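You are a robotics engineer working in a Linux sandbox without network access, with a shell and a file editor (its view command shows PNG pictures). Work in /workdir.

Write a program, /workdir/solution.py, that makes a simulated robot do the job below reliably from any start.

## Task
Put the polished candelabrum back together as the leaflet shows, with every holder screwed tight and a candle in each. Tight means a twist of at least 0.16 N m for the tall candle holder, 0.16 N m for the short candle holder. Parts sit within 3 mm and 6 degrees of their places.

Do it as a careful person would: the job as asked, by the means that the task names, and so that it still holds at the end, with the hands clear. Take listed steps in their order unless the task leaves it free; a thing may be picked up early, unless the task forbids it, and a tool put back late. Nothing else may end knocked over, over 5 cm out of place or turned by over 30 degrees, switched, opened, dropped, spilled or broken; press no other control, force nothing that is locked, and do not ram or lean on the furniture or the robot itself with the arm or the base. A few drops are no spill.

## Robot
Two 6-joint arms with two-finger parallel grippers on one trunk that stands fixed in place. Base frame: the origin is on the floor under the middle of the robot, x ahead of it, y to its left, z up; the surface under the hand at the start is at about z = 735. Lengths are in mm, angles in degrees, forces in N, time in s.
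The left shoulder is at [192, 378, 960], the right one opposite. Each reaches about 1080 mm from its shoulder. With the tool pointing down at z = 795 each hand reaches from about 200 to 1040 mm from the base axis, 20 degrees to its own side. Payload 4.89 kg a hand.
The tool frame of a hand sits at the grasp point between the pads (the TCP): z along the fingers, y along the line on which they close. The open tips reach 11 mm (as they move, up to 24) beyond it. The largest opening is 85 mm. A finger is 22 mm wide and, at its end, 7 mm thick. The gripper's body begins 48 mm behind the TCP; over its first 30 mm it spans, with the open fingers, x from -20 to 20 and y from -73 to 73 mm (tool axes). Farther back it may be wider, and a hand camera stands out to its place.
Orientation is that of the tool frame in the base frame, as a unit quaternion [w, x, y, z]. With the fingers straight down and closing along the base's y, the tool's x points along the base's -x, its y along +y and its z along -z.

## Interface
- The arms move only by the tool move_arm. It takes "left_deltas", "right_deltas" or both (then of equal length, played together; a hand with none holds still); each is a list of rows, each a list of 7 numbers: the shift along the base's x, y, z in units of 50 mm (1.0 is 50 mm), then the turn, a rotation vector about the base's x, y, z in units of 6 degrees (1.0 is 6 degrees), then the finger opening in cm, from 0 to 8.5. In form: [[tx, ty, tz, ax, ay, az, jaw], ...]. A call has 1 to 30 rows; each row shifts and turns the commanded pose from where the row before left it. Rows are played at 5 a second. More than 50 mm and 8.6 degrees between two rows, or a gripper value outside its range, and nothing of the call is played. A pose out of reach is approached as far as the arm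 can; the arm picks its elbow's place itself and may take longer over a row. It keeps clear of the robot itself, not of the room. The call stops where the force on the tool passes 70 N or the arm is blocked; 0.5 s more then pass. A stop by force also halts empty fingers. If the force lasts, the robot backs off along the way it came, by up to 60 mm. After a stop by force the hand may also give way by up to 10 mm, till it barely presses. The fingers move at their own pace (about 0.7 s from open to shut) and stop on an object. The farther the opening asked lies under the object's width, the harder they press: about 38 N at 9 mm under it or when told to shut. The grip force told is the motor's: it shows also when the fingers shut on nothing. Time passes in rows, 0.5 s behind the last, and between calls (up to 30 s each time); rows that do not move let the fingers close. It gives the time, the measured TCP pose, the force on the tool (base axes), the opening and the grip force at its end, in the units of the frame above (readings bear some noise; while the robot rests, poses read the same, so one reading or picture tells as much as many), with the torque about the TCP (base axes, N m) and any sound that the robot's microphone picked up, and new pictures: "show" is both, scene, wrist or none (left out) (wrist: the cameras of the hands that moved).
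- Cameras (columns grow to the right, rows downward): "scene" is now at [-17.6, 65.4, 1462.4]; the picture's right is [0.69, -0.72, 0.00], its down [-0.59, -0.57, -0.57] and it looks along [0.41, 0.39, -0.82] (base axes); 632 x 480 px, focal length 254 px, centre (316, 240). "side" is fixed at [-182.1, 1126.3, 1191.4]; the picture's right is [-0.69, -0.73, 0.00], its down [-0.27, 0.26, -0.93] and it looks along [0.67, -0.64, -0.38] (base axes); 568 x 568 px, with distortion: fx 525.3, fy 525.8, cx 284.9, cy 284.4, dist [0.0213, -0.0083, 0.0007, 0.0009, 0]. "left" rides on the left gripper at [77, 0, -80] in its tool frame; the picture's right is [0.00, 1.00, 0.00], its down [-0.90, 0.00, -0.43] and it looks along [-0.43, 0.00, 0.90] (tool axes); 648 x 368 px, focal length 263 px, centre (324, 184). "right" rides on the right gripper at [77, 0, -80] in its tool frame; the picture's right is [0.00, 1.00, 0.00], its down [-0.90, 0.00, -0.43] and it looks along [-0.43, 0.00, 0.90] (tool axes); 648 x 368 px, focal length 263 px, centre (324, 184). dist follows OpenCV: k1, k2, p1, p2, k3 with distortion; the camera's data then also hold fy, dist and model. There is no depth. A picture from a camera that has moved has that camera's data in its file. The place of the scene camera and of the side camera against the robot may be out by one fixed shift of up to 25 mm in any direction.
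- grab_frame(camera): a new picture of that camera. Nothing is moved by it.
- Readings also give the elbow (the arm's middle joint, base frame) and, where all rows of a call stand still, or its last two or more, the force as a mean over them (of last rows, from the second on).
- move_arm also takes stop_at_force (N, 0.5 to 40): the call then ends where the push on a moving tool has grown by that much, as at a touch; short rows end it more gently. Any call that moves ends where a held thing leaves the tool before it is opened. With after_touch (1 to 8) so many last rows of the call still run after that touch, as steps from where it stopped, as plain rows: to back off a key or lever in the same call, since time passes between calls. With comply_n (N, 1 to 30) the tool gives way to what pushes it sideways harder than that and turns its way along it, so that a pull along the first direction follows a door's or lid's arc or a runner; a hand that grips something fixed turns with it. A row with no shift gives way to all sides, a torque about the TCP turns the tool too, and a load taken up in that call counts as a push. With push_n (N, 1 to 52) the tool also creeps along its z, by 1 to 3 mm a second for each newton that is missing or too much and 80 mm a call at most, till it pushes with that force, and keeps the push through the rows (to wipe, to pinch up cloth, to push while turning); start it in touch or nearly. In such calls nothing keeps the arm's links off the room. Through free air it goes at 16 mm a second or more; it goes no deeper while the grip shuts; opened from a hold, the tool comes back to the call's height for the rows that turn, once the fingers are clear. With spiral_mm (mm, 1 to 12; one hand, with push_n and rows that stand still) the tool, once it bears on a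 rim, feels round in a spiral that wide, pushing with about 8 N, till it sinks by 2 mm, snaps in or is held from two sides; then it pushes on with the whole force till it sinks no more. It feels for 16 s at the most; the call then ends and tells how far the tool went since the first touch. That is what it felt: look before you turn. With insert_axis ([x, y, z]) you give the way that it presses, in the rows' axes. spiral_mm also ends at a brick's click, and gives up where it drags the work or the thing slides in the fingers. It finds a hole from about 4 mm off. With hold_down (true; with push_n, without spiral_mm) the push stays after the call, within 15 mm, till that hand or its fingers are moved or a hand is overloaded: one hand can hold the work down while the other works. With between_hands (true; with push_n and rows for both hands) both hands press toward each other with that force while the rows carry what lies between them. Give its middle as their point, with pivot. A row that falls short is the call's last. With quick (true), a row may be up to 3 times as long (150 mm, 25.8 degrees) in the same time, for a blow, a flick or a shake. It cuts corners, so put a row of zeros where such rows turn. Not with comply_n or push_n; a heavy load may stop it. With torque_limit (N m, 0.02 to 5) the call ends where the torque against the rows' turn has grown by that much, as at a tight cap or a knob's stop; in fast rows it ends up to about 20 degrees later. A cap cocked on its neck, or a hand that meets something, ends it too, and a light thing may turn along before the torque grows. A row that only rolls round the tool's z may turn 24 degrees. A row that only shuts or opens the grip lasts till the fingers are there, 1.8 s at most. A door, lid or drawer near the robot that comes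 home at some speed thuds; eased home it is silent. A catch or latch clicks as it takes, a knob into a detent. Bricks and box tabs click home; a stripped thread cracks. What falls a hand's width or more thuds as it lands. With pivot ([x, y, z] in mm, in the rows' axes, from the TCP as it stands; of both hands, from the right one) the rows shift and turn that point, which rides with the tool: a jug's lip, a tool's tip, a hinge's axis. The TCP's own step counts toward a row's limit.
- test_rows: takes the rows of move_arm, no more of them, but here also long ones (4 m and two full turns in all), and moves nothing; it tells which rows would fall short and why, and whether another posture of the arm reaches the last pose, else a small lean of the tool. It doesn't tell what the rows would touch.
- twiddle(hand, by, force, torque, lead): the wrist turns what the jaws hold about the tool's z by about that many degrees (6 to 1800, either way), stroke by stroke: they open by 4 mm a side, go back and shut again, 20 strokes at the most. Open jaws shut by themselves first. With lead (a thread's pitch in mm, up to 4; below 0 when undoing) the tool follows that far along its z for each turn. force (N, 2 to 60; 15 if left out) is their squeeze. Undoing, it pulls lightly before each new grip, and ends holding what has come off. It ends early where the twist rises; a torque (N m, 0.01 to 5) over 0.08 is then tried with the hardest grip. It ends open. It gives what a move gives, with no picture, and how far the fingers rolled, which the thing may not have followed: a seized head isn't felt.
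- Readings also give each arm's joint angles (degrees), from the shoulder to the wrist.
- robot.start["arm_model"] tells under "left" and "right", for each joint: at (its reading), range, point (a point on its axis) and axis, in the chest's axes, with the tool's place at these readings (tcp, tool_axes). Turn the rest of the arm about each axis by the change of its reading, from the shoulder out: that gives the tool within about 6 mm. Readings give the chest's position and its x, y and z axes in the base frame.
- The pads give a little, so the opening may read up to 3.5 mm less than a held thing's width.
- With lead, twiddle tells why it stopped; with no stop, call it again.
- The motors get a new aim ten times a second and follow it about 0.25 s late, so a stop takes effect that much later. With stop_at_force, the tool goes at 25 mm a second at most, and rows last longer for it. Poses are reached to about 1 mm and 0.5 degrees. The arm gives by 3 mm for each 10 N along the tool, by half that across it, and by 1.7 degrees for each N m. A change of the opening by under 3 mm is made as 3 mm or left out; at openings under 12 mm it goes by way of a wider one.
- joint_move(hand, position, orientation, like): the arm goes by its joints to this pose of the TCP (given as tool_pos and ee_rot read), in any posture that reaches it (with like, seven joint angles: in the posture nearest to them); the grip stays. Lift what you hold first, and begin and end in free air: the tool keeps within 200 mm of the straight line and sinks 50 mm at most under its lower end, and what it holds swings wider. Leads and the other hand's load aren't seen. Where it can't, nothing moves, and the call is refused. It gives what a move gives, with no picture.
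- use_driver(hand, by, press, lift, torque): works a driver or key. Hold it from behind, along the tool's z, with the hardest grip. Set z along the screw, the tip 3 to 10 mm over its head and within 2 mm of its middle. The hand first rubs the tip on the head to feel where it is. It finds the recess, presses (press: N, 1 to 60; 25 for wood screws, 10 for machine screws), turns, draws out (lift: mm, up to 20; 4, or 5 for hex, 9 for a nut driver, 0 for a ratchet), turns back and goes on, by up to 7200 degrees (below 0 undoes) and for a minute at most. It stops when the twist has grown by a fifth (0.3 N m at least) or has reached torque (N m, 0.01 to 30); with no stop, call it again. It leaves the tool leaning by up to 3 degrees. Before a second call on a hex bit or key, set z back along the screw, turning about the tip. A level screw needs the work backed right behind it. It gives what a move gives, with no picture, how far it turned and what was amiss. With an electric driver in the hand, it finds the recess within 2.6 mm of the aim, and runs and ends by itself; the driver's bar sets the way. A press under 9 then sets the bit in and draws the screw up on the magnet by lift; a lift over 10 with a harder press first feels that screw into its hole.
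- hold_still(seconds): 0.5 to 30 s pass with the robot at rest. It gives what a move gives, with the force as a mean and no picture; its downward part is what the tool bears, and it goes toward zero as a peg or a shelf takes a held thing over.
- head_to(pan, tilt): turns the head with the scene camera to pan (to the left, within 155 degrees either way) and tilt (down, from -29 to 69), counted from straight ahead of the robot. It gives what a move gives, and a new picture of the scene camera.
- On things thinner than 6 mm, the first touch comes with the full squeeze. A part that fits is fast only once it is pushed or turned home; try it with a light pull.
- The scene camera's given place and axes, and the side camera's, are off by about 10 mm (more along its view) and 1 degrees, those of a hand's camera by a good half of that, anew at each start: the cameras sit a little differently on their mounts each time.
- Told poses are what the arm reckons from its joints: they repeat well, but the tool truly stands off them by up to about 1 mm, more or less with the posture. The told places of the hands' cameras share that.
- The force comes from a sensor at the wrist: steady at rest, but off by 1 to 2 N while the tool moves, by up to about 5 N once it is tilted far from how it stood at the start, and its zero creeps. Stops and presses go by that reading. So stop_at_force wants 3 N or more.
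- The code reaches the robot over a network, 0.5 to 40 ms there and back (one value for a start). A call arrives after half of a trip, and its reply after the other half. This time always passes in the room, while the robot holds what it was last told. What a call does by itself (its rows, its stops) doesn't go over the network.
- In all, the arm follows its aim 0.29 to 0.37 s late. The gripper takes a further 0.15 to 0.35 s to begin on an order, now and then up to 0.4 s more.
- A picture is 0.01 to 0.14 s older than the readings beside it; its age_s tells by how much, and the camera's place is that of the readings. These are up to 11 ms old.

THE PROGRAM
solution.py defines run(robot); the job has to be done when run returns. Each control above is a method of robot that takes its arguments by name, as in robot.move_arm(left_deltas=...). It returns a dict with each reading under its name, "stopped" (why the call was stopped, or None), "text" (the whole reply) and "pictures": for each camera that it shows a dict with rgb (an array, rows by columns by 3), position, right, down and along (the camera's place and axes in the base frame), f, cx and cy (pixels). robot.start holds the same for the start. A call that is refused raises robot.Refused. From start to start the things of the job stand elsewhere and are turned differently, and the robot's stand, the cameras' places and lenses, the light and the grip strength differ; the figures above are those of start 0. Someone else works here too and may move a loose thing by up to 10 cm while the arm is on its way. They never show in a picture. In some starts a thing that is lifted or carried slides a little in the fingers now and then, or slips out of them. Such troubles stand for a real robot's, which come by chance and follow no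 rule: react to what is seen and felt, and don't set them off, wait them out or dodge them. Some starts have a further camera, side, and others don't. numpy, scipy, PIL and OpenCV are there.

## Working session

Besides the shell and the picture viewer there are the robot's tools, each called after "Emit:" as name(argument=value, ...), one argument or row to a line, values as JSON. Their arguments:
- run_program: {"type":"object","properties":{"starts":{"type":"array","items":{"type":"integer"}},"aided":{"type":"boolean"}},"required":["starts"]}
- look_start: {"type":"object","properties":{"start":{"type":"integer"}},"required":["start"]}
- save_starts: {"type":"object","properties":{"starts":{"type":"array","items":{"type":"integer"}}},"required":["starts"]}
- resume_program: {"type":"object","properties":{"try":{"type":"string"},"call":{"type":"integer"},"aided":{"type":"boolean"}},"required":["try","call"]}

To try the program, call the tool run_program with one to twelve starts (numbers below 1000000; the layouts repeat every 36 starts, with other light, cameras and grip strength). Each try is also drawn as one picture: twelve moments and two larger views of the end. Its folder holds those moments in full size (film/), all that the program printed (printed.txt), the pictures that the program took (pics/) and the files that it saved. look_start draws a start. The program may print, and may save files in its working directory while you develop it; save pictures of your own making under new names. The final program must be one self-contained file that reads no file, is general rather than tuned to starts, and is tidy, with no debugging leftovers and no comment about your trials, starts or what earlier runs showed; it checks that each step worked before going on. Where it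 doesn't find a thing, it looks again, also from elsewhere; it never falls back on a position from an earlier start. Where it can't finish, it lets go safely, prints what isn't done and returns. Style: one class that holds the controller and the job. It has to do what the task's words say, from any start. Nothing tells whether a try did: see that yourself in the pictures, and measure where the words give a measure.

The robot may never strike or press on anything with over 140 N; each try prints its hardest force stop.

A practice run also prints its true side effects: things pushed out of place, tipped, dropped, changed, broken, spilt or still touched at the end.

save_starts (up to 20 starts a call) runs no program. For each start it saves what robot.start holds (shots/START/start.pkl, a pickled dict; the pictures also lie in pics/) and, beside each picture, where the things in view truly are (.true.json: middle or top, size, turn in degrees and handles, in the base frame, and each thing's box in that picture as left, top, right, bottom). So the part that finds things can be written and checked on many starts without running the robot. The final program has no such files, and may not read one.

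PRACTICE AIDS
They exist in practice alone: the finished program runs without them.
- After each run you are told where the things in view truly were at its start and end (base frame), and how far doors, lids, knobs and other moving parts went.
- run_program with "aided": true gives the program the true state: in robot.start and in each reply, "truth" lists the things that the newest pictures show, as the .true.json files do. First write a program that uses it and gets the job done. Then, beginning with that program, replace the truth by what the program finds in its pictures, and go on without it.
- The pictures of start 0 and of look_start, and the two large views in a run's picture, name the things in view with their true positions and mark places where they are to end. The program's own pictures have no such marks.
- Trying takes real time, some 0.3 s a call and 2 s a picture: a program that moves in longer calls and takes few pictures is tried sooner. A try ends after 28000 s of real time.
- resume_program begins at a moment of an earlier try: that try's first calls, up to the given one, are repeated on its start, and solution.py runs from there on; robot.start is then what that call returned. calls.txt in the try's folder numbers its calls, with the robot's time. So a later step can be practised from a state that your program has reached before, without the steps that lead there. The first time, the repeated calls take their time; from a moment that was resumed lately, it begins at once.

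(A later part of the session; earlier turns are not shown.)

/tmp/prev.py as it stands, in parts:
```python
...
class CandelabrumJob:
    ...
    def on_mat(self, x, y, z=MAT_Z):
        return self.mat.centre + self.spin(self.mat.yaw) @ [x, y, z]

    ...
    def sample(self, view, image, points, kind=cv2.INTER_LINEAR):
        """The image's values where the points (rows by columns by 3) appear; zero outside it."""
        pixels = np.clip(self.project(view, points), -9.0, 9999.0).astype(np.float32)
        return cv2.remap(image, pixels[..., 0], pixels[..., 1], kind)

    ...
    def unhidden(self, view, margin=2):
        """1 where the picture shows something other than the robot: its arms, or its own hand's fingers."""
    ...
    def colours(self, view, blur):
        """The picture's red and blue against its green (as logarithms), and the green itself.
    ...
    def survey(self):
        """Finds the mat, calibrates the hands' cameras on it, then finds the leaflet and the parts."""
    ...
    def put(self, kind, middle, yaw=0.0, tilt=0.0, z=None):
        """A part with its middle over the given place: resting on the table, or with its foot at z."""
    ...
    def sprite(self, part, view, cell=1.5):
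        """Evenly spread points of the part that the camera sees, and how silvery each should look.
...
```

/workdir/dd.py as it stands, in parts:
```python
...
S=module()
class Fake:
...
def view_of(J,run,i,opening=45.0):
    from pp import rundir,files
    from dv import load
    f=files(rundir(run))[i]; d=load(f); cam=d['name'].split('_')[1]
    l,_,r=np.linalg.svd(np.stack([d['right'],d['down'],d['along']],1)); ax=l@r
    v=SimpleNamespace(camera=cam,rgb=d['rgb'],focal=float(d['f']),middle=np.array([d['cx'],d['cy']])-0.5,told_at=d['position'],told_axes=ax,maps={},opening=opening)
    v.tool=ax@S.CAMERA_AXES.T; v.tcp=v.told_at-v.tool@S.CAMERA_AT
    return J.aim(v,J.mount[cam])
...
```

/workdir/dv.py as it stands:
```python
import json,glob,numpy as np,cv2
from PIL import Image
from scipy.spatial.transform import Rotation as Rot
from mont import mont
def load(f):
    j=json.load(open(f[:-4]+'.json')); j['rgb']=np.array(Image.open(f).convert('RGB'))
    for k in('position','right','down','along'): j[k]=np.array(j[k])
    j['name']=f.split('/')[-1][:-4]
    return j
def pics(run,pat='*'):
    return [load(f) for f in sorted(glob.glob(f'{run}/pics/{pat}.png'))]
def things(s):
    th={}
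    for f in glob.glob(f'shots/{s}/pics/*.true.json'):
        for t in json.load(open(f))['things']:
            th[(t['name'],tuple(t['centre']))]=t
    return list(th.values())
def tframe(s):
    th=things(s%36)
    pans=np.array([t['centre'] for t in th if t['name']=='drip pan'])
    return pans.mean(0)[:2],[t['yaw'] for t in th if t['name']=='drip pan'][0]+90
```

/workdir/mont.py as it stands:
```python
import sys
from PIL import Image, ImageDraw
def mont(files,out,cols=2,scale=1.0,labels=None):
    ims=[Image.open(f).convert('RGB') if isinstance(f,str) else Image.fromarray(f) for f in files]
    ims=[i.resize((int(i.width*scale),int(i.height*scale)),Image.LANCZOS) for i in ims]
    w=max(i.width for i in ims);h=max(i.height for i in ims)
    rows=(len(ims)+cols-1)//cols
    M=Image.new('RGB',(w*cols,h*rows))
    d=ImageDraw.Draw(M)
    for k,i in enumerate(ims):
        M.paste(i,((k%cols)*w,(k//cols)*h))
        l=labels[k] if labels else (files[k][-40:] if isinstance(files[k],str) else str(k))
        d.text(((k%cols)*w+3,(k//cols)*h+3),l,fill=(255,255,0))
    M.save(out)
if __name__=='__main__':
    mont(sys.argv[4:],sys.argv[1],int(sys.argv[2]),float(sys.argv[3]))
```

```bash
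cd /workdir && for s in 1095 2005; do echo "=== $s"; awk '/===== candle/{f=1} f' runs/039_start$s/log.txt | grep -v 'near\|stock\|search' | cut -c1-190 | head -70; done
```

```text
=== 1095
[1582 #477 p117] ===== candle 0
[1598 #482 p119] inspect candle [ 98. -99. 793.] t 0 y 45 d [0.  0.6 0. ] g 869 869 m 0.65 err [-0.1 -0.5 -0.1] t0
[1616 #487 p121] locate left [-0.8 -1.9  0. ] 0.0 0.55
[1621 #490 p122]   still candle 0.7 0.69
[1621 #490 p122] exact candle [ 98. -99. 793.] t 0 y 45 d [0. 0. 0.] g 869 869 m 0.65 err [-0.1 -0.5 -0.1] t0
[1626 #493 p122] pick candle left [15.  0.] bite 12.0 open 38.9 cost 1 w 20.5 37.0 [-0.1 -0.3 -0.2]
[1634 #497 p123] hover left [15.  0.] foot [-0.2  0.  70.1] snap [0. 0. 0.] 0 err [ 0.  -0.1 -0. ] t0
[1637 #498 p123]   touch True left [0.  0.1 0.1] [0.7, -0.2, 1.2] 20.5
[1640 #500 p123] placed candle [-26.  93. 940.] t 0 y 45 d [0. 0. 0.] g 0 0 m 0.0 no truth
[1640 #501 p124]   sits candle 0.41
[1640 #501 p124] ===== candle 1
[1654 #506 p126] inspect candle [  99. -159.  793.] t 0 y 45 d [0.3 0.4 0. ] g 899 899 m 0.67 err [ 0.9  0.1 -0.1] t0
[1667 #510 p128] locate right [1.  1.3 0. ] 0.0 0.5
[1672 #513 p129]   still candle 0.7 0.7
[1672 #513 p129] exact candle [  99. -159.  793.] t 0 y 45 d [0. 0. 0.] g 899 899 m 0.67 err [ 0.9  0.1 -0.1] t0
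[1676 #516 p129] pick candle right [0. 0.] bite 12.0 open 38.9 cost 0 w 20.8 37.9 [ 0.6 -0.   0. ]
[1684 #520 p130] hover right [0. 0.] foot [ 0.6  0.  70.3] snap [0. 0. 0.] 0 err [ 0.8  0.3 -0.1] t0
[1687 #521 p130]   touch True left [-0.2  0.3 -0.3] [1.0, 0.9, 1.7] 20.8
[1690 #523 p130] placed candle [-120.    2.  940.] t 0 y 45 d [0. 0. 0.] g 0 0 m 0.0 no truth
[1690 #524 p131]   sits candle 0.01
[1705 #529 p133]   sits2 candle 0.25
[1705 #529 p133] ===== candle 2
[1718 #534 p135] inspect candle [  99. -218.  793.] t 0 y 45 d [0.9 0.9 0. ] g 905 905 m 0.67 err [ 0.9  0.2 -0.1] t0
[1730 #538 p137] locate right [0.4 0.1 0. ] 0.0 0.49
[1735 #541 p138]   still candle 0.66 0.65
[1735 #541 p138] exact candle [  99. -218.  793.] t 0 y 45 d [0. 0. 0.] g 905 905 m 0.67 err [ 0.9  0.2 -0.1] t0
[1740 #544 p138] pick candle right [0. 0.] bite 12.0 open 38.9 cost 1 w 20.8 38.3 [-0.3  0.4 -0.5]
[1747 #548 p139] hover right [0. 0.] foot [-0.3 -0.  69.8] snap [0. 0. 0.] 0 err [ 1.2  0.  -0.2] t0
[1750 #549 p139]   touch True left [0.  0.3 0.5] [0.0, 0.0, 1.5] 20.8
[1753 #551 p139] placed candle [-27. -91. 940.] t 0 y 45 d [0. 0. 0.] g 0 0 m 0.0 no truth
[1753 #552 p140]   sits candle 0.22
[1753 #552 p140] ===== candle 3
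[1760 #556 p142] inspect candle [  99. -279.  793.] t 0 y 45 d [0.3 0.5 0. ] g 891 891 m 0.66 err [ 0.1  0.4 -0.1] t0
[1772 #560 p144] locate right [-1.1  0.5  0. ] 0.0 0.52
[1778 #563 p145]   still candle 0.66 0.64
[1778 #563 p145] exact candle [  99. -279.  793.] t 0 y 45 d [0. 0. 0.] g 891 891 m 0.66 err [ 0.1  0.4 -0.1] t0
[1782 #566 p145] pick candle right [0. 0.] bite 12.0 open 38.9 cost 1 w 20.8 37.4 [ 0.5 -0.3 -0.3]
[1790 #570 p146] hover right [0. 0.] foot [ 0.5  0.  70. ] snap [0. 0. 0.] 0 err [ 0.8  0.5 -0.1] t1
[1793 #571 p146]   touch True left [-0.1  0.   0.5] [0.2, 0.9, 1.3] 20.8
[1796 #573 p146] placed candle [ 65.   1. 940.] t 0 y 45 d [0. 0. 0.] g 0 0 m 0.0 no truth
[1796 #574 p147]   sits candle 0.28
[1796 #574 p147] ===== candle None
[1804 #578 p149] inspect candle [  98. -339.  793.] t 0 y 45 d [0.  1.2 0. ] g 706 706 m 0.53 err [ 0.3  0.1 -0.1] t0
[1818 #582 p151] locate right [ 0.7 -0.8  0. ] 0.0 0.56
[1824 #585 p152]   still candle 0.41 0.41
[1824 #585 p152] exact candle [  98. -339.  793.] t 0 y 45 d [0. 0. 0.] g 706 706 m 0.53 err [ 0.3  0.1 -0.1] t0
[1829 #588 p152] pick candle right [-30.   0.] bite 12.0 open 38.9 cost 0 w 20.5 37.2 [ 0.1 -0.1  0. ]
[1837 #592 p153] hover right [330.   0.] foot [ 0.1  0.  70.3] snap [0. 0. 0.] 0 err [ 0.2 -0.2 -0.6] t1
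[1840 #593 p153]   touch True left [11.4  0.2  0.1] [-1.0, 1.3, -0.2] 20.5
[1842 #595 p153]   touch True left [-0.3 -0.2 -0.3] [-2.9, 1.6, 2.0] 20.5
[1845 #597 p153] placed candle [-27.   2. 955.] t 0 y 90 d [0. 0. 0.] g 0 0 m 0.0 no truth
[1845 #598 p154]   sits candle 0.15
[1853 #602 p156]   sits2 candle 0.3
[1860 #606 p158]   sits2 candle 0.0
[1875 #611 p160]   sits2 candle 0.3
[1875 #611 p160]   sits2 candle 0.29
[1875 #611 p160]   sits2 candle 0.14
[1890 #616 p162]   sits2 candle 0.16
[1890 #616 p162]   sits2 candle 0.29
[1890 #616 p162]   sits2 candle 0.2
[1890 #616 p162] ===== candle 2
[2023 #679 p190] TROUBLE no candle is to be found
    persist>fit>choose>look_for
[2023 #679 p190] ===== candle 2
[2163 #743 p218] TROUBLE no candle is to be found
    persist>fit>choose>look_for
[2163 #743 p218] ===== candle 2
[2305 #807 p246] TROUBLE no candle is to be found
    persist>fit>choose>look_for
[2305 #807 p246] ===== candle 2
=== 2005
[1574 #476 p123] ===== candle 0
[1582 #480 p125] inspect candle [ 100. -101.  793.] t 0 y 45 d [-0.5 -0.2  0. ] g 879 879 m 0.63 err [-0.7 -0.9 -0.1] t0
[1600 #485 p127] locate left [ 4.2 -3.2  0. ] 0.0 0.56
[1605 #488 p128]   still candle 0.67 0.67
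[1605 #488 p128] exact candle [ 100. -101.  793.] t 0 y 45 d [0. 0. 0.] g 879 879 m 0.63 err [-0.7 -0.9 -0.1] t0
[1610 #491 p128] pick candle left [30. 15.] bite 12.0 open 38.9 cost 13 w 20.3 25.7 [ 0.2 -0.1  0.1]
[1618 #495 p129] hover left [30. 15.] foot [15.2  0.  68.4] snap [0. 0. 0.] 0 err [-0.6 -0.9 -0.2] t0
[1620 #496 p129]   touch True left [-0.3 -0.5 -0.2] [-1.0, 0.7, 2.2] 20.3
[1624 #498 p129] placed candle [-17.  93. 940.] t 0 y 45 d [0. 0. 0.] g 0 0 m 0.0 no truth
[1624 #499 p130]   sits candle 0.54
[1624 #499 p130] ===== candle 1
[1638 #504 p132] inspect candle [ 100. -160.  793.] t 0 y 45 d [ 0.2 -0.3  0. ] g 956 956 m 0.69 err [-0.  -0.8 -0.1] t0
[1651 #508 p134] locate right [1.4 4.3 0. ] 0.0 0.53
[1655 #511 p135]   still candle 0.62 0.61
[1655 #511 p135] exact candle [ 100. -160.  793.] t 0 y 45 d [0. 0. 0.] g 956 956 m 0.69 err [-0.  -0.8 -0.1] t0
[1660 #514 p135] pick candle right [-0.  0.] bite 12.0 open 38.9 cost 1 w 20.8 24.6 [-0.3  0.3 -0.3]
[1668 #518 p136] hover right [0. 0.] foot [-0.3 -0.  70. ] snap [0. 0. 0.] 0 err [ 1.  -0.6 -0. ] t0
[1670 #519 p136]   touch True left [-0.4 -0.1  0.4] [-0.4, -0.7, 2.0] 20.8
[1673 #521 p136] placed candle [-112.    4.  940.] t 0 y 45 d [0. 0. 0.] g 0 0 m 0.0 no truth
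[1673 #522 p137]   sits candle 0.2
[1673 #522 p137] ===== candle 2
[1680 #526 p139] inspect candle [ 100. -219.  793.] t 0 y 45 d [0.7 0.2 0. ] g 904 904 m 0.65 err [ 0.8  0.  -0.1] t0
[1692 #530 p141] locate right [-4.3  1.5  0. ] 0.0 0.47
[1696 #533 p142]   still candle 0.64 0.64
[1696 #533 p142] exact candle [ 100. -219.  793.] t 0 y 45 d [0. 0. 0.] g 904 904 m 0.65 err [ 0.8  0.  -0.1] t0
[1701 #536 p142] pick candle right [-0.  0.] bite 12.0 open 38.9 cost 1 w 20.8 24.6 [ 0.5 -0.4  0.7]
[1708 #540 p143] hover right [0. 0.] foot [ 0.5  0.  71. ] snap [0. 0. 0.] 0 err [-0.2  0.  -0.8] t0
[1711 #541 p143]   touch True left [-0.2  0.4 -0.4] [-1.1, -1.6, 2.1] 20.8
[1714 #543 p143] placed candle [-23. -91. 940.] t 0 y 45 d [0. 0. 0.] g 0 0 m 0.0 no truth
[1714 #544 p144]   sits candle 0.33
[1714 #544 p144] ===== candle 3
[1722 #548 p146] inspect candle [ 101. -280.  793.] t 0 y 45 d [0.3 0.5 0. ] g 889 889 m 0.63 err [ 0.1 -0.4 -0.1] t0
[1733 #552 p148] locate right [-0.9 -4.   0. ] 0.0 0.54
[1738 #555 p149]   still candle 0.65 0.65
[1738 #555 p149] exact candle [ 101. -280.  793.] t 0 y 45 d [0. 0. 0.] g 889 889 m 0.63 err [ 0.1 -0.4 -0.1] t0
[1743 #558 p149] pick candle right [-0.  0.] bite 12.0 open 38.9 cost 1 w 20.8 25.4 [ 0.3 -0.1 -0.1]
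[1750 #562 p150] hover right [0. 0.] foot [ 0.3  0.  70.2] snap [0. 0. 0.] 0 err [-0.1 -0.7  0.3] t0
[1753 #563 p150]   touch True left [-0.2  0.2  0.1] [-1.0, -1.7, 2.1] 20.8
[1756 #565 p150] placed candle [ 72.  -1. 940.] t 0 y 45 d [0. 0. 0.] g 0 0 m 0.0 no truth
[1756 #566 p151]   sits candle 0.42
[1756 #566 p151] ===== candle None
[1764 #570 p153] inspect candle [ 100. -340.  793.] t 0 y 45 d [0. 1. 0.] g 777 777 m 0.56 err [-0.6 -0.6 -0.1] t0
[1778 #574 p155] locate right [2.7 0.8 0. ] 0.0 0.58
[1784 #577 p156]   still candle 0.51 0.5
[1784 #577 p156] exact candle [ 100. -340.  793.] t 0 y 45 d [0. 0. 0.] g 777 777 m 0.56 err [-0.6 -0.6 -0.1] t0
[1789 #580 p156] pick candle right [-30.   0.] bite 12.0 open 38.9 cost 0 w 20.3 24.6 [-0.2  0.   0.2]
[1797 #584 p157] hover right [330.   0.] foot [-0.2  0.  70.5] snap [0. 0. 0.] 0 err [ 0.3 -0.9  0.1] t0
[1800 #585 p157]   touch True left [0.  0.3 0.2] [-1.8, -1.9, 2.4] 20.3
[1803 #587 p157] placed candle [-20.   1. 955.] t 0 y 90 d [0. 0. 0.] g 0 0 m 0.0 no truth
[1803 #588 p158]   sits candle 0.4
[1810 #592 p160]   sits2 candle 0.0
[1828 #597 p162]   sits2 candle 0.34
[1828 #597 p162]   sits2 candle -0.22
[1836 #601 p164]   sits2 candle 0.23
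[1836 #601 p164]   sits2 candle -0.09
[1850 #606 p166]   sits2 candle 0.04
[1850 #606 p166]   sits2 candle 0.2
[1850 #606 p166]   sits2 candle -0.08
[1858 #610 p168]   sits2 candle 0.2
[1858 #610 p168] ===== candle 2
[1992 #673 p196] TROUBLE no candle is to be found
    persist>fit>choose>look_for
[1992 #673 p196] ===== candle 2
[2134 #737 p224] TROUBLE no candle is to be found
    persist>fit>choose>look_for
[2134 #737 p224] ===== candle 2
[2280 #801 p252] TROUBLE no candle is to be found
    persist>fit>choose>look_for
[2280 #801 p252] ===== candle 2
[2422 #865 p280] TROUBLE no candle is to be found
```

```bash
cd /workdir && for s in 1095 1112 1113 2001 2002 2003 2004 2005 2006 2007 2008 2009; do echo "=== $s"; grep -h 'sits.* candle' runs/039_start$s/log.txt | awk '{printf "%s:%s ", $4, $6}'; echo; grep -A1 'TROUBLE\|HEARD\|STOPPED' runs/039_start$s/log.txt | cut -c1-170 | head -8; done; cat pp.py
```

```text
=== 1095
sits:0.41 sits:0.01 sits2:0.25 sits:0.22 sits:0.28 sits:0.15 sits2:0.3 sits2:0.0 sits2:0.3 sits2:0.29 sits2:0.14 sits2:0.16 sits2:0.29 sits2:0.2 
[2023 #679 p190] TROUBLE no candle is to be found
    persist>fit>choose>look_for
--
[2163 #743 p218] TROUBLE no candle is to be found
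    persist>fit>choose>look_for
--
[2305 #807 p246] TROUBLE no candle is to be found
    persist>fit>choose>look_for
=== 1112
sits:0.72 sits:0.71 sits:0.65 sits:0.66 sits:0.73 sits2:0.0 sits2:0.69 sits2:0.3 sits2:0.63 sits2:0.73 sits2:0.53 
=== 1113
sits:0.57 sits:0.54 sits:0.66 sits:0.72 sits:0.6 sits2:0.21 sits2:0.54 sits2:0.55 sits2:0.52 sits2:0.46 
=== 2001
sits:0.59 sits:0.54 sits:0.58 sits:0.7 sits:0.66 sits2:0.5 sits2:0.66 sits2:0.51 sits2:0.68 sits2:0.52 
=== 2002
sits:0.44 sits:0.49 sits:0.62 sits:0.64 sits:0.66 sits2:0.25 sits2:0.4 sits2:0.64 sits2:0.0 sits2:0.54 sits2:0.35 
HEARD #95 ['heard: thud']
STOPPED #95 stopped in row 8 (left hand): the held thing left the tool; the commanded pose is now the measured one
[200 #95 p31] TROUBLE the left hand was stopped on its way
    persist>fit>hover_over>travel
=== 2003
sits:0.33 sits:0.23 sits:0.33 sits:0.42 sits:0.32 sits2:0.02 sits2:0.29 sits2:0.34 sits2:0.15 sits2:0.22 sits2:-0.23 sits2:0.36 sits2:0.23 
STOPPED #111 stopped in row 5 (left hand): the held thing left the tool; the commanded pose is now the measured one
[238 #111 p39] TROUBLE the left hand was stopped on its way
    persist>fit>hover_over>travel
--
STOPPED #446 stopped in row 5 (left hand): the held thing left the tool; the commanded pose is now the measured one
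[1363 #446 p120] TROUBLE the short holder slipped out or got caught
    persist>fit>choose>shift>pick
=== 2004
sits:0.4 sits:0.38 sits:0.53 sits:0.64 sits:0.48 sits2:0.0 sits2:0.42 sits2:0.52 sits2:0.45 sits2:0.5 sits2:0.46 
STOPPED #130 stopped in row 5 (left hand): the held thing left the tool; the commanded pose is now the measured one
[286 #130 p42] TROUBLE the branch slipped out or got caught
    persist>fit>pick
=== 2005
sits:0.54 sits:0.2 sits:0.33 sits:0.42 sits:0.4 sits2:0.0 sits2:0.34 sits2:-0.22 sits2:0.23 sits2:-0.09 sits2:0.04 sits2:0.2 sits2:-0.08 sits2:0.2 
HEARD #288 ['heard: thud']
STOPPED #288 stopped in row 9 (right hand): the held thing left the tool; the commanded pose is now the measured one
[718 #288 p82] TROUBLE the right hand was stopped on its way
    persist>fit>hover_over>travel
--
[1992 #673 p196] TROUBLE no candle is to be found
    persist>fit>choose>look_for
--
=== 2006
sits:0.52 sits:0.51 sits:0.52 sits:0.68 sits:0.62 sits2:0.23 sits2:0.21 sits2:0.49 sits2:0.56 sits2:0.38 
=== 2007
sits:0.56 sits:0.63 sits:0.64 sits:0.71 sits:0.76 sits2:0.4 sits2:0.62 sits2:0.69 sits2:0.0 sits2:0.61 sits2:0.47 
=== 2008
sits:0.33 sits:0.32 sits:0.36 sits:0.5 sits:0.37 sits2:0.39 sits2:0.61 sits2:0.42 sits2:0.39 sits2:0.45 
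=== 2009
sits:0.5 sits:0.43 sits:0.48 sits:0.57 sits:0.54 sits2:0.0 sits2:0.51 sits2:0.37 sits2:0.5 sits2:0.43 sits2:0.37 
STOPPED #164 stopped in row 3 (left hand): the held thing left the tool; the commanded pose is now the measured one
[371 #164 p54] TROUBLE the branch slipped out or got caught
    persist>fit>pick
--
STOPPED #259 stopped in row 5 (right hand): the held thing left the tool; the commanded pose is now the measured one
[582 #259 p79] TROUBLE the tall holder slipped out or got caught
    persist>fit>pick
# pp.py run cols scale idx... : pictures by order
import sys,glob
from dv import *
def rundir(n): return sorted(glob.glob(f'runs/*_start{n}'))[-1] if '/' not in str(n) else n
def files(run): return sorted([f for f in glob.glob(f'{run}/pics/*.png') if not f.split('/')[-1].startswith('000')],key=lambda f:int(f.split('/')[-1].split('_')[0]))
if __name__=='__main__':
    F=files(rundir(sys.argv[1])); I=[int(i) for i in sys.argv[4:]]
    mont([load(F[i])['rgb'][::-1,::-1] if 'scene' not in F[i] else load(F[i])['rgb'] for i in I],'v/a.png',int(sys.argv[2]),float(sys.argv[3]),[f'p{i}' for i in I])
```

```bash
cd /workdir && python3 pp.py 1095 3 0.8 131 157 158 159 160 161 162 154 147 && cp v/a.png v/b.png && python3 pp.py 2005 3 0.8 137 159 160 163 164 165 166 167 168; cat dv.py; cat t42.py
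```

```text
import json,glob,numpy as np,cv2
from PIL import Image
from scipy.spatial.transform import Rotation as Rot
from mont import mont
def load(f):
    j=json.load(open(f[:-4]+'.json')); j['rgb']=np.array(Image.open(f).convert('RGB'))
    for k in('position','right','down','along'): j[k]=np.array(j[k])
    j['name']=f.split('/')[-1][:-4]
    return j
def pics(run,pat='*'):
    return [load(f) for f in sorted(glob.glob(f'{run}/pics/{pat}.png'))]
def things(s):
    th={}
    for f in glob.glob(f'shots/{s}/pics/*.true.json'):
        for t in json.load(open(f))['things']:
            th[(t['name'],tuple(t['centre']))]=t
    return list(th.values())
def tframe(s):
    th=things(s%36)
    pans=np.array([t['centre'] for t in th if t['name']=='drip pan'])
    return pans.mean(0)[:2],[t['yaw'] for t in th if t['name']=='drip pan'][0]+90
"""replay the first close look at each small part in saved runs"""
from dd import *
import re
pat=re.compile(r'\[\d+ #\d+ p(\d+)\] inspect (column|collar|tall holder|short holder) \[\s*(\S+)\s+(\S+)\s+(\S+?)\s*\] t (\S+) y (\S+) d \[(.*?)\] g (\S+) (\S+) m (\S+) (.*)')
only=sys.argv[1].split(',')
for d in sys.argv[2:]:
    V=pickle.load(open(d+'/survey.pkl','rb')); n=int(d.split('start')[1]); J=S.CandelabrumJob(Fake(n)); J.mount=V['mount']; J.cast=V['cast']; J.mat=V['mat']; J.leaflet=V['leaflet']
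    J.parts=list(V['parts']); J.note_fixtures(); seen=[]
    for m in pat.finditer(open(d+'/log.txt').read()):
        i,kind=int(m[1]),m[2]; P=J.on_mat(*map(float,m.group(3,4,5))); old=P-np.array(m[8].split(),float)
        if not any(o in kind for o in only) or any(np.linalg.norm(P-q)<20 for q in seen): continue
        seen.append(P)
        others=[p for p in V['parts'] if np.linalg.norm((p.middle-P)[:2])>25]
        try: views=[view_of(J,d,k,55.0) for k in (i-1,i)]
        except Exception as e: continue
        sc=J.scenes(views,kind,others); kinds=S.SMALL_KINDS if kind=='column' else S.SMALL_KINDS[1:] if kind=='collar' else S.SMALL_KINDS[1:3]
        t=time.time(); f=J.identify(kinds,old,sc); t=time.time()-t
        print(d[5:],kind[:6],J.in_mat_axes(P)[:2].round(),f'was t{m[6]} g{m[9]} {m[10]} m{m[11]} {m[12]} ->',f and f"{f.kind[:6]} t{f.tilt:.0f} d{(f.middle-P).round(1)} g{f.gain:.0f} {f.merit:.0f} m{f.match:.2f} {'' if J.plausible(f) else 'IMPLAUSIBLE'}{'' if f.kind==kind else 'KIND'} {t:.1f}s",flush=True)
```

View /workdir/v/b.png

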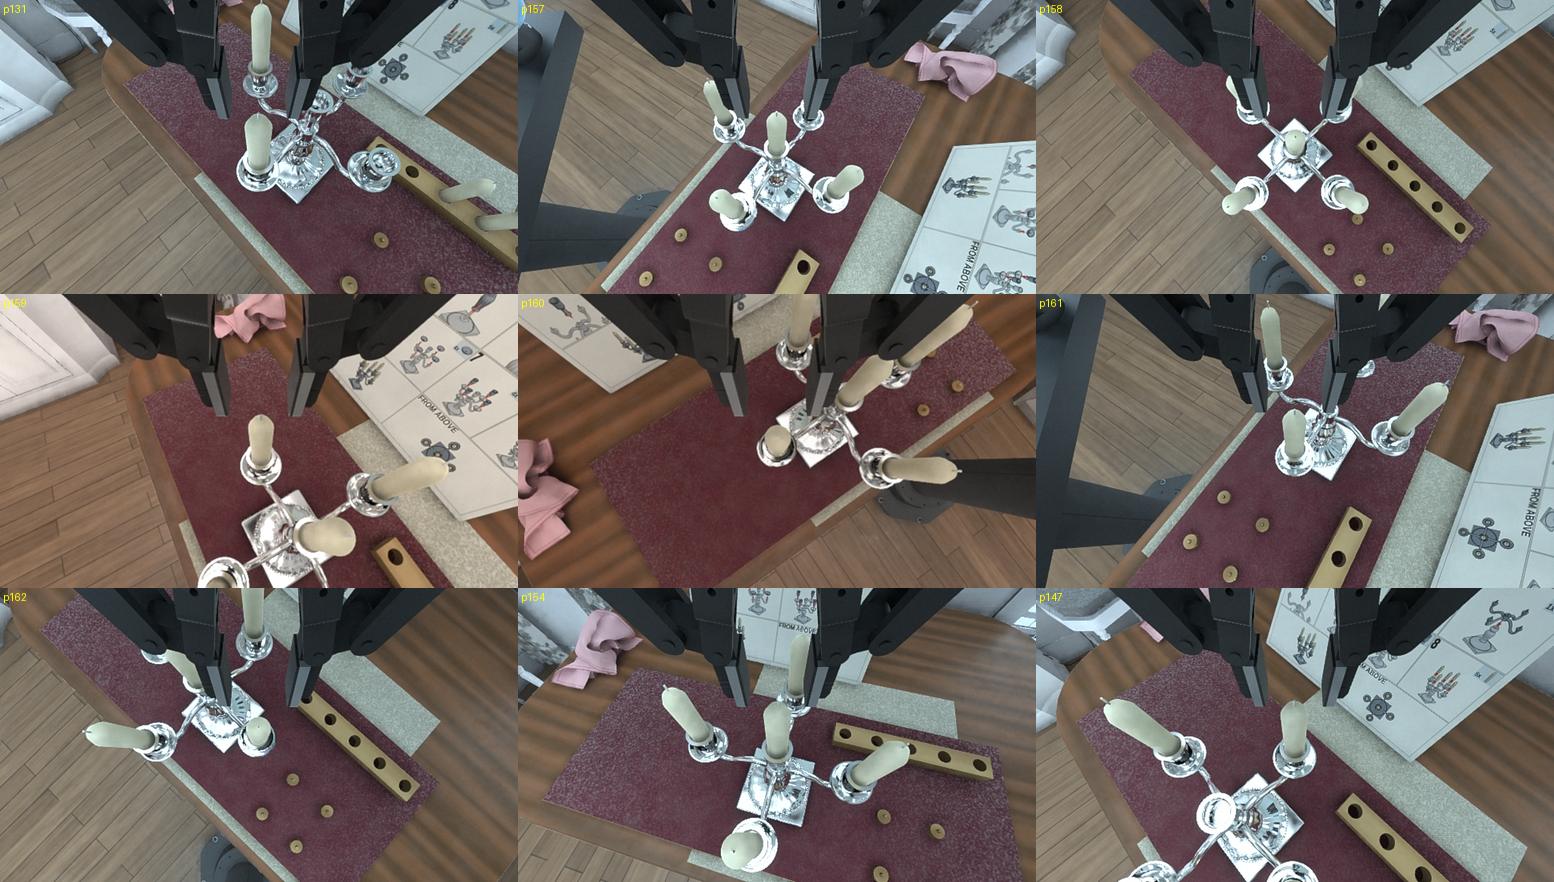

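View /workdir/v/a.png

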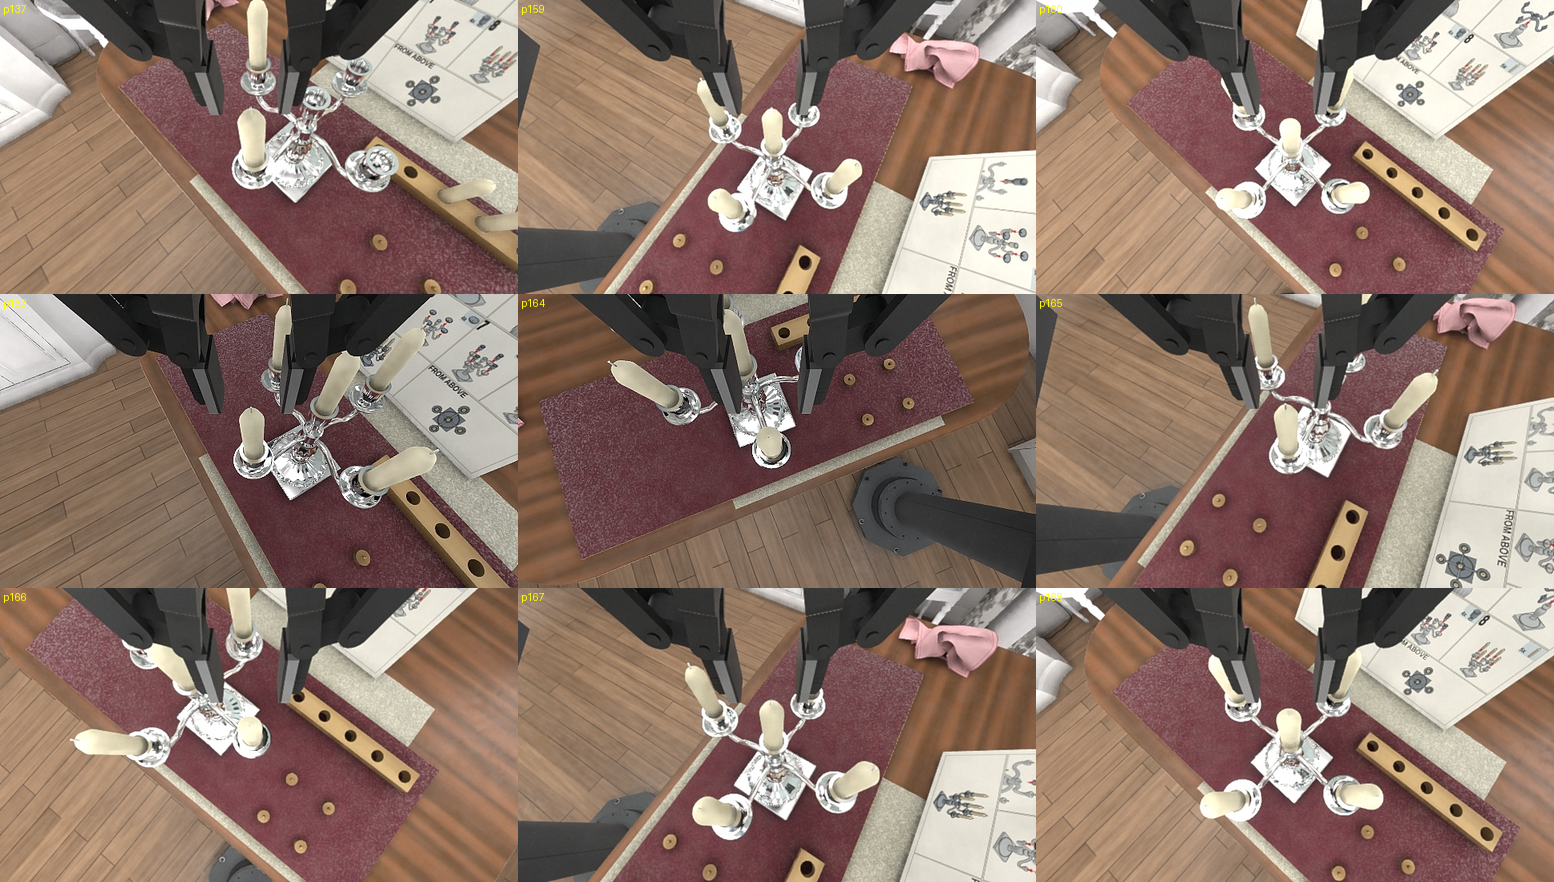

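```bash
cd /workdir && cat dd.py ed.py && ls runs | awk -F_ '{print $1}' | uniq -c | tail -12; head -c 1500 runs/039_start2005/calls.txt; ls runs/039_start2005/pics | head; cat runs/039_start2005/pics/$(ls runs/039_start2005/pics | grep json | sed -n 20p)
```

```text
import pickle,glob,time,numpy as np,cv2,importlib.util,sys,os
from types import SimpleNamespace
from mont import mont
np.set_printoptions(precision=2,suppress=True,linewidth=200)
def module(path='solution.py'):
    sp=importlib.util.spec_from_file_location('sol',path); m=importlib.util.module_from_spec(sp); sp.loader.exec_module(m); return m
S=module()
class Fake:
    Refused=KeyboardInterrupt
    def __init__(s,n): s.start=pickle.load(open(f'shots/{n%36}/start.pkl','rb'))
    def grab_frame(s,camera): return s.start
def runs(): return {int(f.split('start')[1].split('/')[0]):f for f in sorted(glob.glob('runs/*/data.pkl'))}
def data(n):
    V=pickle.load(open(runs()[n],'rb')); J=S.CandelabrumJob(Fake(n)); J.mount=V['mount']
    def un(v):
        if isinstance(v,SimpleNamespace) and hasattr(v,'rgb'):
            if v.rgb.ndim<3: v.rgb=cv2.imdecode(v.rgb,1)
            v.maps={}
            if v.camera in J.mount: J.aim(v,J.mount[v.camera])
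        elif isinstance(v,(list,tuple)): [un(a) for a in v]
    un(list(V.values()))
    pans=[t for t in V['truth'] if t['name']=='drip pan']; a=pans[0]['yaw']+90
    cs=[t['centre'] for t in V['truth'] if 'ivory' in t['name']]
    c=(np.mean([t['centre'] for t in pans],0)+J.spin(a)@[72.5,227.5,0]+np.mean(cs,0)+J.spin(a)@[-100,220,0])/2*[1,1,0]
    J.mat=V['truemat']=SimpleNamespace(centre=c,yaw=a)
    V['all']=V.get('calright',[])+V.get('calleft',[])+V['survey']+[v for t,v in V['close']]
    V['all']+=V.get('leaf',[])
    for h in S.HANDS: J.balance(V['cal'+h])
    J.balance([V['scene']])
    V['wide']=V['calright']+V['calleft']+V['survey']+V.get('leaf',[])
    return J,V
KN={'fluted column':'column','round collar':'collar','candelabrum branch':'branch','drip pan':'pan','ivory candle':'candle','tall candle holder':'tall holder','short candle holder':'short holder'}
def draw(J,v,parts,crop=None,zoom=1):
    im=v.rgb.copy()
    if zoom!=1: im=cv2.resize(im,None,fx=zoom,fy=zoom,interpolation=cv2.INTER_CUBIC)
    for p in parts:
        m=J.cover(p,v)
        if zoom!=1: m=(cv2.resize(m*255,None,fx=zoom,fy=zoom)>127).astype(np.uint8)
        cv2.drawContours(im,cv2.findContours(m,cv2.RETR_EXTERNAL,cv2.CHAIN_APPROX_NONE)[0],-1,(0,255,0),1)
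    if crop is not None:
        u,w=(J.project(v,crop[0])*zoom).astype(int); r=crop[1]*zoom
        im=cv2.copyMakeBorder(im,r,r,r,r,0); u=np.clip(u,0,im.shape[1]-2*r); w=np.clip(w,0,im.shape[0]-2*r); im=im[w:w+2*r,u:u+2*r]
    return np.ascontiguousarray(im[::-1,::-1] if v.camera!='scene' else im)

def surveys(): return {int(f.split('start')[1].split('/')[0]):f for f in sorted(glob.glob('runs/*/survey.pkl'))}
def true_mat(J,truth):
    pans=[t for t in truth if t['name']=='drip pan']; a=pans[0]['yaw']+90
    cs=[t['centre'] for t in truth if 'ivory' in t['name']]
    c=(np.mean([t['centre'] for t in pans],0)+J.spin(a)@[72.5,227.5,0]+np.mean(cs,0)+J.spin(a)@[-100,220,0])/2*[1,1,0]
    return SimpleNamespace(centre=c,yaw=a)
def sdata(n):
    from dv import things
    V=pickle.load(open(surveys()[n],'rb')); J=S.CandelabrumJob(Fake(n)); J.mount=V['mount']; J.cast=V['cast']; J.mat=V['mat']
    for v in V['wide']+V['leaf']:
        if v.rgb.ndim<3: v.rgb=cv2.imdecode(v.rgb,1)
    V['truth']=things(n%36); V['truemat']=true_mat(J,V['truth'])
    return J,V
def state(n,call=None):
    from pp import rundir
    fs=sorted(glob.glob(rundir(n)+'/state*.pkl'),key=lambda f:int(f.split('state')[-1][:-4])); f=fs[0] if call is None else rundir(n)+f'/state{call}.pkl'
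    J=S.CandelabrumJob(Fake(0)); vars(J).update(pickle.load(open(f,'rb'))); J.note=lambda *a:print(*a)
    for p in J.parts:
        if p.place: p.place=next(q for q in S.PLACES if (q.kind,q.arm)==(p.place.kind,p.place.arm))
    return J
S.CandelabrumJob.note=lambda s,*a:None
def view_of(J,run,i,opening=45.0):
    from pp import rundir,files
    from dv import load
    f=files(rundir(run))[i]; d=load(f); cam=d['name'].split('_')[1]
    l,_,r=np.linalg.svd(np.stack([d['right'],d['down'],d['along']],1)); ax=l@r
    v=SimpleNamespace(camera=cam,rgb=d['rgb'],focal=float(d['f']),middle=np.array([d['cx'],d['cy']])-0.5,told_at=d['position'],told_axes=ax,maps={},opening=opening)
    v.tool=ax@S.CAMERA_AXES.T; v.tcp=v.told_at-v.tool@S.CAMERA_AT
    return J.aim(v,J.mount[cam])
def show(J,scenes,parts,P,r=50,z=3,out='v/a.png'):
    def crop(im,v):
        u,w=J.project(v,P).astype(int); im=cv2.copyMakeBorder(im,r,r,r,r,0); u=np.clip(u,0,im.shape[1]-2*r); w=np.clip(w,0,im.shape[0]-2*r)
        return cv2.resize(im[w:w+2*r,u:u+2*r],None,fx=z,fy=z,interpolation=cv2.INTER_NEAREST)[::-1,::-1].copy()
    ims=[draw(J,v,[p],(P,r),z) for p in parts for v,e in scenes]+[crop(np.dstack([(127+127*e).astype(np.uint8)]*3),v) for v,e in scenes]
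    if out: mont(ims,out,min(len(ims),6),1)
    return ims
def sub(f,a,b):
    s=open(f).read(); assert s.count(a)==1,(f,a,s.count(a)); open(f,'w').write(s.replace(a,b))
def cut(f,a,b,new):
    s=open(f).read(); i=s.index(a); j=s.index(b,i) if b else len(s); open(f,'w').write(s[:i]+new+s[j:])
H,M,E,P,D,J=('src/'+n+'.py' for n in('00_head','10_motion','20_see','30_parts','40_handle','50_job'))
      8 028
     12 029
      1 030
      1 031
     12 032
      6 033
      1 034
      1 035
      1 036
     12 037
     12 038
     12 039
1 0.1 s grab_frame
2 4.7 s move_arm
3 8.4 s move_arm
4 8.4 s grab_frame
5 14.6 s move_arm
6 14.6 s grab_frame
7 18.1 s move_arm
8 18.1 s grab_frame
9 20.0 s move_arm
10 20.0 s grab_frame
11 22.3 s move_arm
12 22.3 s grab_frame
13 24.8 s move_arm
14 24.8 s grab_frame
15 32.2 s move_arm
16 33.1 s move_arm
17 38.8 s move_arm
18 38.8 s grab_frame
19 42.3 s move_arm
20 42.3 s grab_frame
21 44.2 s move_arm
22 44.2 s grab_frame
23 46.1 s move_arm
24 46.1 s grab_frame
25 48.8 s move_arm
26 48.8 s grab_frame
27 54.8 s move_arm
28 54.8 s grab_frame
29 57.5 s move_arm
30 57.5 s grab_frame
31 59.4 s move_arm
32 59.4 s grab_frame
33 62.3 s move_arm
34 62.3 s grab_frame
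35 68.6 s move_arm
36 74.0 s move_arm
37 74.0 s grab_frame
38 76.5 s move_arm
39 76.5 s grab_frame
40 78.4 s move_arm
41 78.4 s grab_frame
42 84.6 s move_arm
43 84.6 s grab_frame
44 90.9 s move_arm
45 95.2 s move_arm
46 95.2 s grab_frame
47 115.5 s move_arm
48 120.9 s move_arm
49 120.9 s grab_frame
50 124.4 s move_arm
51 124.4 s grab_frame
52 132.5 s move_arm
53 132.5 s grab_frame
54 135.8 s move_arm
55 135.8 s grab_frame
56 137.3 s move_arm
57 140.6 s move_arm
58 140.6 s grab_frame
59 141.6 s move_arm
60 144.1 s move_arm
61 145.3 s move_arm
62 146.8 s move_arm
63 148.2 s move_arm
64 149.9 s move_arm
65 152.8 s move_arm
66 152.8 s grab_frame
67 157.9 s move_arm
68 159.4 s move_arm
69 160.6 s move_arm
70 162.1 s move_arm
71 163.1 s move_arm
72 164.3 s move_arm
73 166.2 s move_arm
74 166.2 s grab_frame
75 172.1 s move_arm
76 000_left.json
000_left.png
000_right.json
000_right.png
000_scene.json
000_scene.png
000_side.json
000_side.png
001_scene.json
001_scene.png
{"position": [944.2, -134.1, 1053.7], "right": [0.9591, -0.2833, -0.0017], "down": [-0.2833, -0.9591, 0.0009], "along": [-0.0019, -0.0004, -1.0], "f": 262.7, "cx": 324.0, "cy": 184.0, "age_s": 0.032}
```

```bash
cd /workdir && cat > t60.py <<'EOF'
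"""collect placed-candle samples: (run, job, seat, views, label)"""
from dd import *
import re
from pp import files
pat=re.compile(r'\[\d+ #\d+ p(\d+)\] placed candle \[\s*(\S+)\s+(\S+)\s+(\S+?)\s*\]')
def samples(d):
    V=pickle.load(open(d+'/survey.pkl','rb')); J=JOB; J.mount=V['mount']; J.cast=V['cast']; J.mat=V['mat']; J.leaflet=V['leaflet']; J.parts=[]; J.rack=None
    log=open(d+'/log.txt').read(); out=[]; seats=[]
    ms=list(pat.finditer(log))
    for m in ms:
        i=int(m[1]); P=J.on_mat(*map(float,m.group(2,3,4))); seat=J.put('candle',P,z=P[2]-50); seats.append(seat)
        loc=int(re.findall(r' p(\d+)\] locate',log[:m.start()])[-1])
        out.append((seat,[view_of(J,d,i+1,35.0)],1,'hand',i+1))
        out.append((seat,[view_of(J,d,k,35.0) for k in(loc-1,loc)],0,'empty',loc))
    if len(ms)==5:
        ps=sorted({int(p) for p in re.findall(r' p(\d+)\]   sits2 candle',log[ms[-1].end():])})
        for p in ps:
            vs=[view_of(J,d,k,35.0) for k in(p-1,p)]
            for seat in seats:
                ax=vs[0].axes[:,2]; off=np.linalg.norm(np.cross(seat.middle-vs[0].at,ax))
                out.append((seat,vs,1,'close' if off<15 and np.linalg.norm(seat.middle-vs[0].at)<250 else 'wide',p))
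    return J,out
JOB=S.CandelabrumJob(Fake(0))
RUNS=[d for d in sorted(glob.glob('runs/03[2789]_*')) if os.path.exists(d+'/survey.pkl') and 'placed candle' in open(d+'/log.txt').read()]
if __name__=='__main__':
    for d in RUNS:
        J,out=samples(d); st={}
        for seat,vs,label,what,i in out:
            if what!='hand': continue
            v=vs[0]; pts,w=J.sprite(seat,v); pts=pts[(pts[:,2]>28)&(pts[:,2]<85)]; pts=seat.foot+pts*[.7,.7,1]
            r,b,g=(J.sample(v,c,pts[None])[0] for c in J.colours(v,0.7)); ok=J.sample(v,J.unhidden(v).astype(np.float32),pts[None])[0]>0.9
            st.setdefault(v.camera,[]).append(np.stack([r,b,g],1)[ok])
        print(d[5:],*[f"{c[0]} cast{np.array(J.cast[c])} r{np.percentile(np.vstack(a)[:,0],[10,50,90])} b{np.percentile(np.vstack(a)[:,1],[10,50,90])} g{np.median(np.vstack(a)[:,2]):.0f}" for c,a in st.items()],flush=True)
EOF
python3 t60.py
```

```text
032_start720 l cast[-0.01  0.02] r[0.04 0.05 0.05] b[-0.15 -0.14 -0.13] g137
032_start722 r cast[-0. -0.] r[0.04 0.05 0.06] b[-0.17 -0.16 -0.14] g141
032_start725 r cast[-0.01  0.  ] r[0.04 0.05 0.06] b[-0.15 -0.14 -0.13] g163
032_start727 l cast[ 0.02 -0.03] r[0.05 0.06 0.06] b[-0.16 -0.15 -0.14] g155
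032_start736 r cast[ 0.   -0.01] r[0.05 0.05 0.06] b[-0.15 -0.14 -0.14] g167
032_start743 r cast[ 0.05 -0.02] r[0.05 0.05 0.06] b[-0.14 -0.14 -0.13] g174
032_start748 r cast[-0.02  0.01] r[0.03 0.04 0.05] b[-0.15 -0.14 -0.13] g176
032_start749 l cast[ 0.03 -0.02] r[0.05 0.05 0.06] b[-0.17 -0.16 -0.14] g138 r cast[ 0.02 -0.  ] r[0.05 0.06 0.06] b[-0.15 -0.14 -0.13] g166
032_start751 l cast[-0.01  0.02] r[0.04 0.05 0.06] b[-0.15 -0.14 -0.13] g164
032_start754 l cast[0.   0.01] r[0.04 0.05 0.06] b[-0.16 -0.15 -0.13] g158
032_start755 r cast[0.   0.01] r[0.04 0.05 0.05] b[-0.14 -0.14 -0.13] g173
037_start1081 l cast[-0.02  0.01] r[0.03 0.04 0.05] b[-0.15 -0.15 -0.14] g160 r cast[ 0.   -0.01] r[0.04 0.05 0.05] b[-0.15 -0.14 -0.13] g180
037_start1083 r cast[0.01 0.  ] r[0.04 0.05 0.05] b[-0.14 -0.13 -0.13] g166
037_start1084 r cast[ 0.03 -0.01] r[0.05 0.05 0.06] b[-0.17 -0.15 -0.13] g154
037_start1086 l cast[-0.02  0.01] r[0.03 0.04 0.04] b[-0.15 -0.14 -0.13] g158 r cast[ 0.   -0.01] r[0.04 0.05 0.06] b[-0.15 -0.15 -0.14] g159
037_start1088 l cast[ 0.02 -0.04] r[0.04 0.06 0.06] b[-0.16 -0.15 -0.14] g150
037_start1089 l cast[ 0.03 -0.03] r[0.06 0.06 0.07] b[-0.16 -0.15 -0.15] g187 r cast[0.04 0.  ] r[0.05 0.06 0.06] b[-0.15 -0.14 -0.14] g166
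037_start1090 l cast[ 0.02 -0.  ] r[0.04 0.05 0.05] b[-0.16 -0.15 -0.15] g146 r cast[-0.02  0.01] r[0.05 0.06 0.06] b[-0.14 -0.13 -0.13] g158
037_start1091 l cast[-0.    0.02] r[0.04 0.05 0.05] b[-0.15 -0.15 -0.13] g147 r cast[ 0.03 -0.02] r[0.05 0.06 0.06] b[-0.15 -0.14 -0.13] g177
037_start1092 r cast[ 0.02 -0.  ] r[0.06 0.06 0.07] b[-0.18 -0.15 -0.14] g153
037_start1093 l cast[ 0.01 -0.  ] r[0.04 0.05 0.06] b[-0.16 -0.15 -0.13] g135 r cast[-0.   -0.01] r[0.04 0.05 0.05] b[-0.14 -0.13 -0.13] g179
037_start1094 l cast[ 0.01 -0.02] r[0.04 0.05 0.06] b[-0.15 -0.14 -0.13] g209
038_start1097 l cast[0.01 0.  ] r[0.05 0.05 0.07] b[-0.16 -0.15 -0.13] g158
038_start1098 l cast[0.01 0.  ] r[0.05 0.05 0.06] b[-0.14 -0.14 -0.13] g166
038_start1099 r cast[ 0.02 -0.01] r[0.05 0.05 0.06] b[-0.14 -0.14 -0.13] g181
038_start1100 l cast[ 0.01 -0.  ] r[0.04 0.04 0.05] b[-0.15 -0.15 -0.14] g162 r cast[ 0.07 -0.03] r[0.05 0.06 0.07] b[-0.16 -0.15 -0.13] g139
038_start1101 l cast[-0.01  0.01] r[0.04 0.04 0.05] b[-0.15 -0.14 -0.13] g166 r cast[ 0.05 -0.01] r[0.05 0.06 0.06] b[-0.14 -0.14 -0.13] g182
038_start1102 l cast[ 0.02 -0.  ] r[0.04 0.05 0.06] b[-0.15 -0.14 -0.13] g171
038_start1104 r cast[-0.01 -0.01] r[0.04 0.05 0.06] b[-0.15 -0.14 -0.13] g176
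038_start1105 l cast[ 0.02 -0.01] r[0.04 0.05 0.05] b[-0.16 -0.15 -0.14] g145 r cast[ 0. -0.] r[0.04 0.05 0.05] b[-0.14 -0.14 -0.13] g178
038_start1106 l cast[ 0.02 -0.01] r[0.04 0.05 0.06] b[-0.15 -0.14 -0.13] g170
038_start1107 l cast[-0.05  0.02] r[0.04 0.05 0.05] b[-0.14 -0.14 -0.13] g168
038_start1110 l cast[ 0.02 -0.01] r[0.04 0.05 0.05] b[-0.15 -0.14 -0.14] g171 r cast[ 0.03 -0.03] r[0.05 0.06 0.06] b[-0.15 -0.14 -0.13] g190
039_start1095 l cast[ 0.02 -0.03] r[0.04 0.04 0.05] b[-0.14 -0.14 -0.13] g169 r cast[-0.13  0.05] r[0.04 0.04 0.05] b[-0.14 -0.13 -0.12] g195
039_start1112 l cast[ 0.04 -0.03] r[0.04 0.05 0.06] b[-0.16 -0.14 -0.13] g150
039_start1113 r cast[ 0.04 -0.01] r[0.04 0.05 0.05] b[-0.14 -0.14 -0.13] g162
039_start2001 l cast[ 0.02 -0.02] r[0.04 0.04 0.05] b[-0.15 -0.14 -0.14] g141 r cast[ 0.02 -0.04] r[0.05 0.05 0.06] b[-0.15 -0.14 -0.14] g135
039_start2002 l cast[-0.    0.03] r[0.04 0.05 0.06] b[-0.15 -0.14 -0.13] g156
039_start2003 r cast[-0.01  0.02] r[0.04 0.05 0.05] b[-0.14 -0.13 -0.12] g179
039_start2004 r cast[-0.   -0.03] r[0.04 0.05 0.06] b[-0.15 -0.14 -0.13] g176
039_start2005 l cast[-0.01 -0.01] r[0.03 0.04 0.05] b[-0.15 -0.15 -0.14] g171 r cast[ 0.   -0.02] r[0.03 0.04 0.05] b[-0.14 -0.13 -0.13] g221
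039_start2006 l cast[ 0.02 -0.01] r[0.04 0.05 0.06] b[-0.14 -0.14 -0.13] g165
039_start2007 l cast[ 0.01 -0.01] r[0.04 0.05 0.06] b[-0.16 -0.15 -0.13] g150
039_start2008 r cast[ 0.01 -0.02] r[0.04 0.04 0.05] b[-0.15 -0.13 -0.12] g165
039_start2009 l cast[ 0.04 -0.04] r[0.04 0.04 0.05] b[-0.15 -0.14 -0.13] g151 r cast[ 0.12 -0.07] r[0.04 0.05 0.05] b[-0.15 -0.14 -0.13] g160
```

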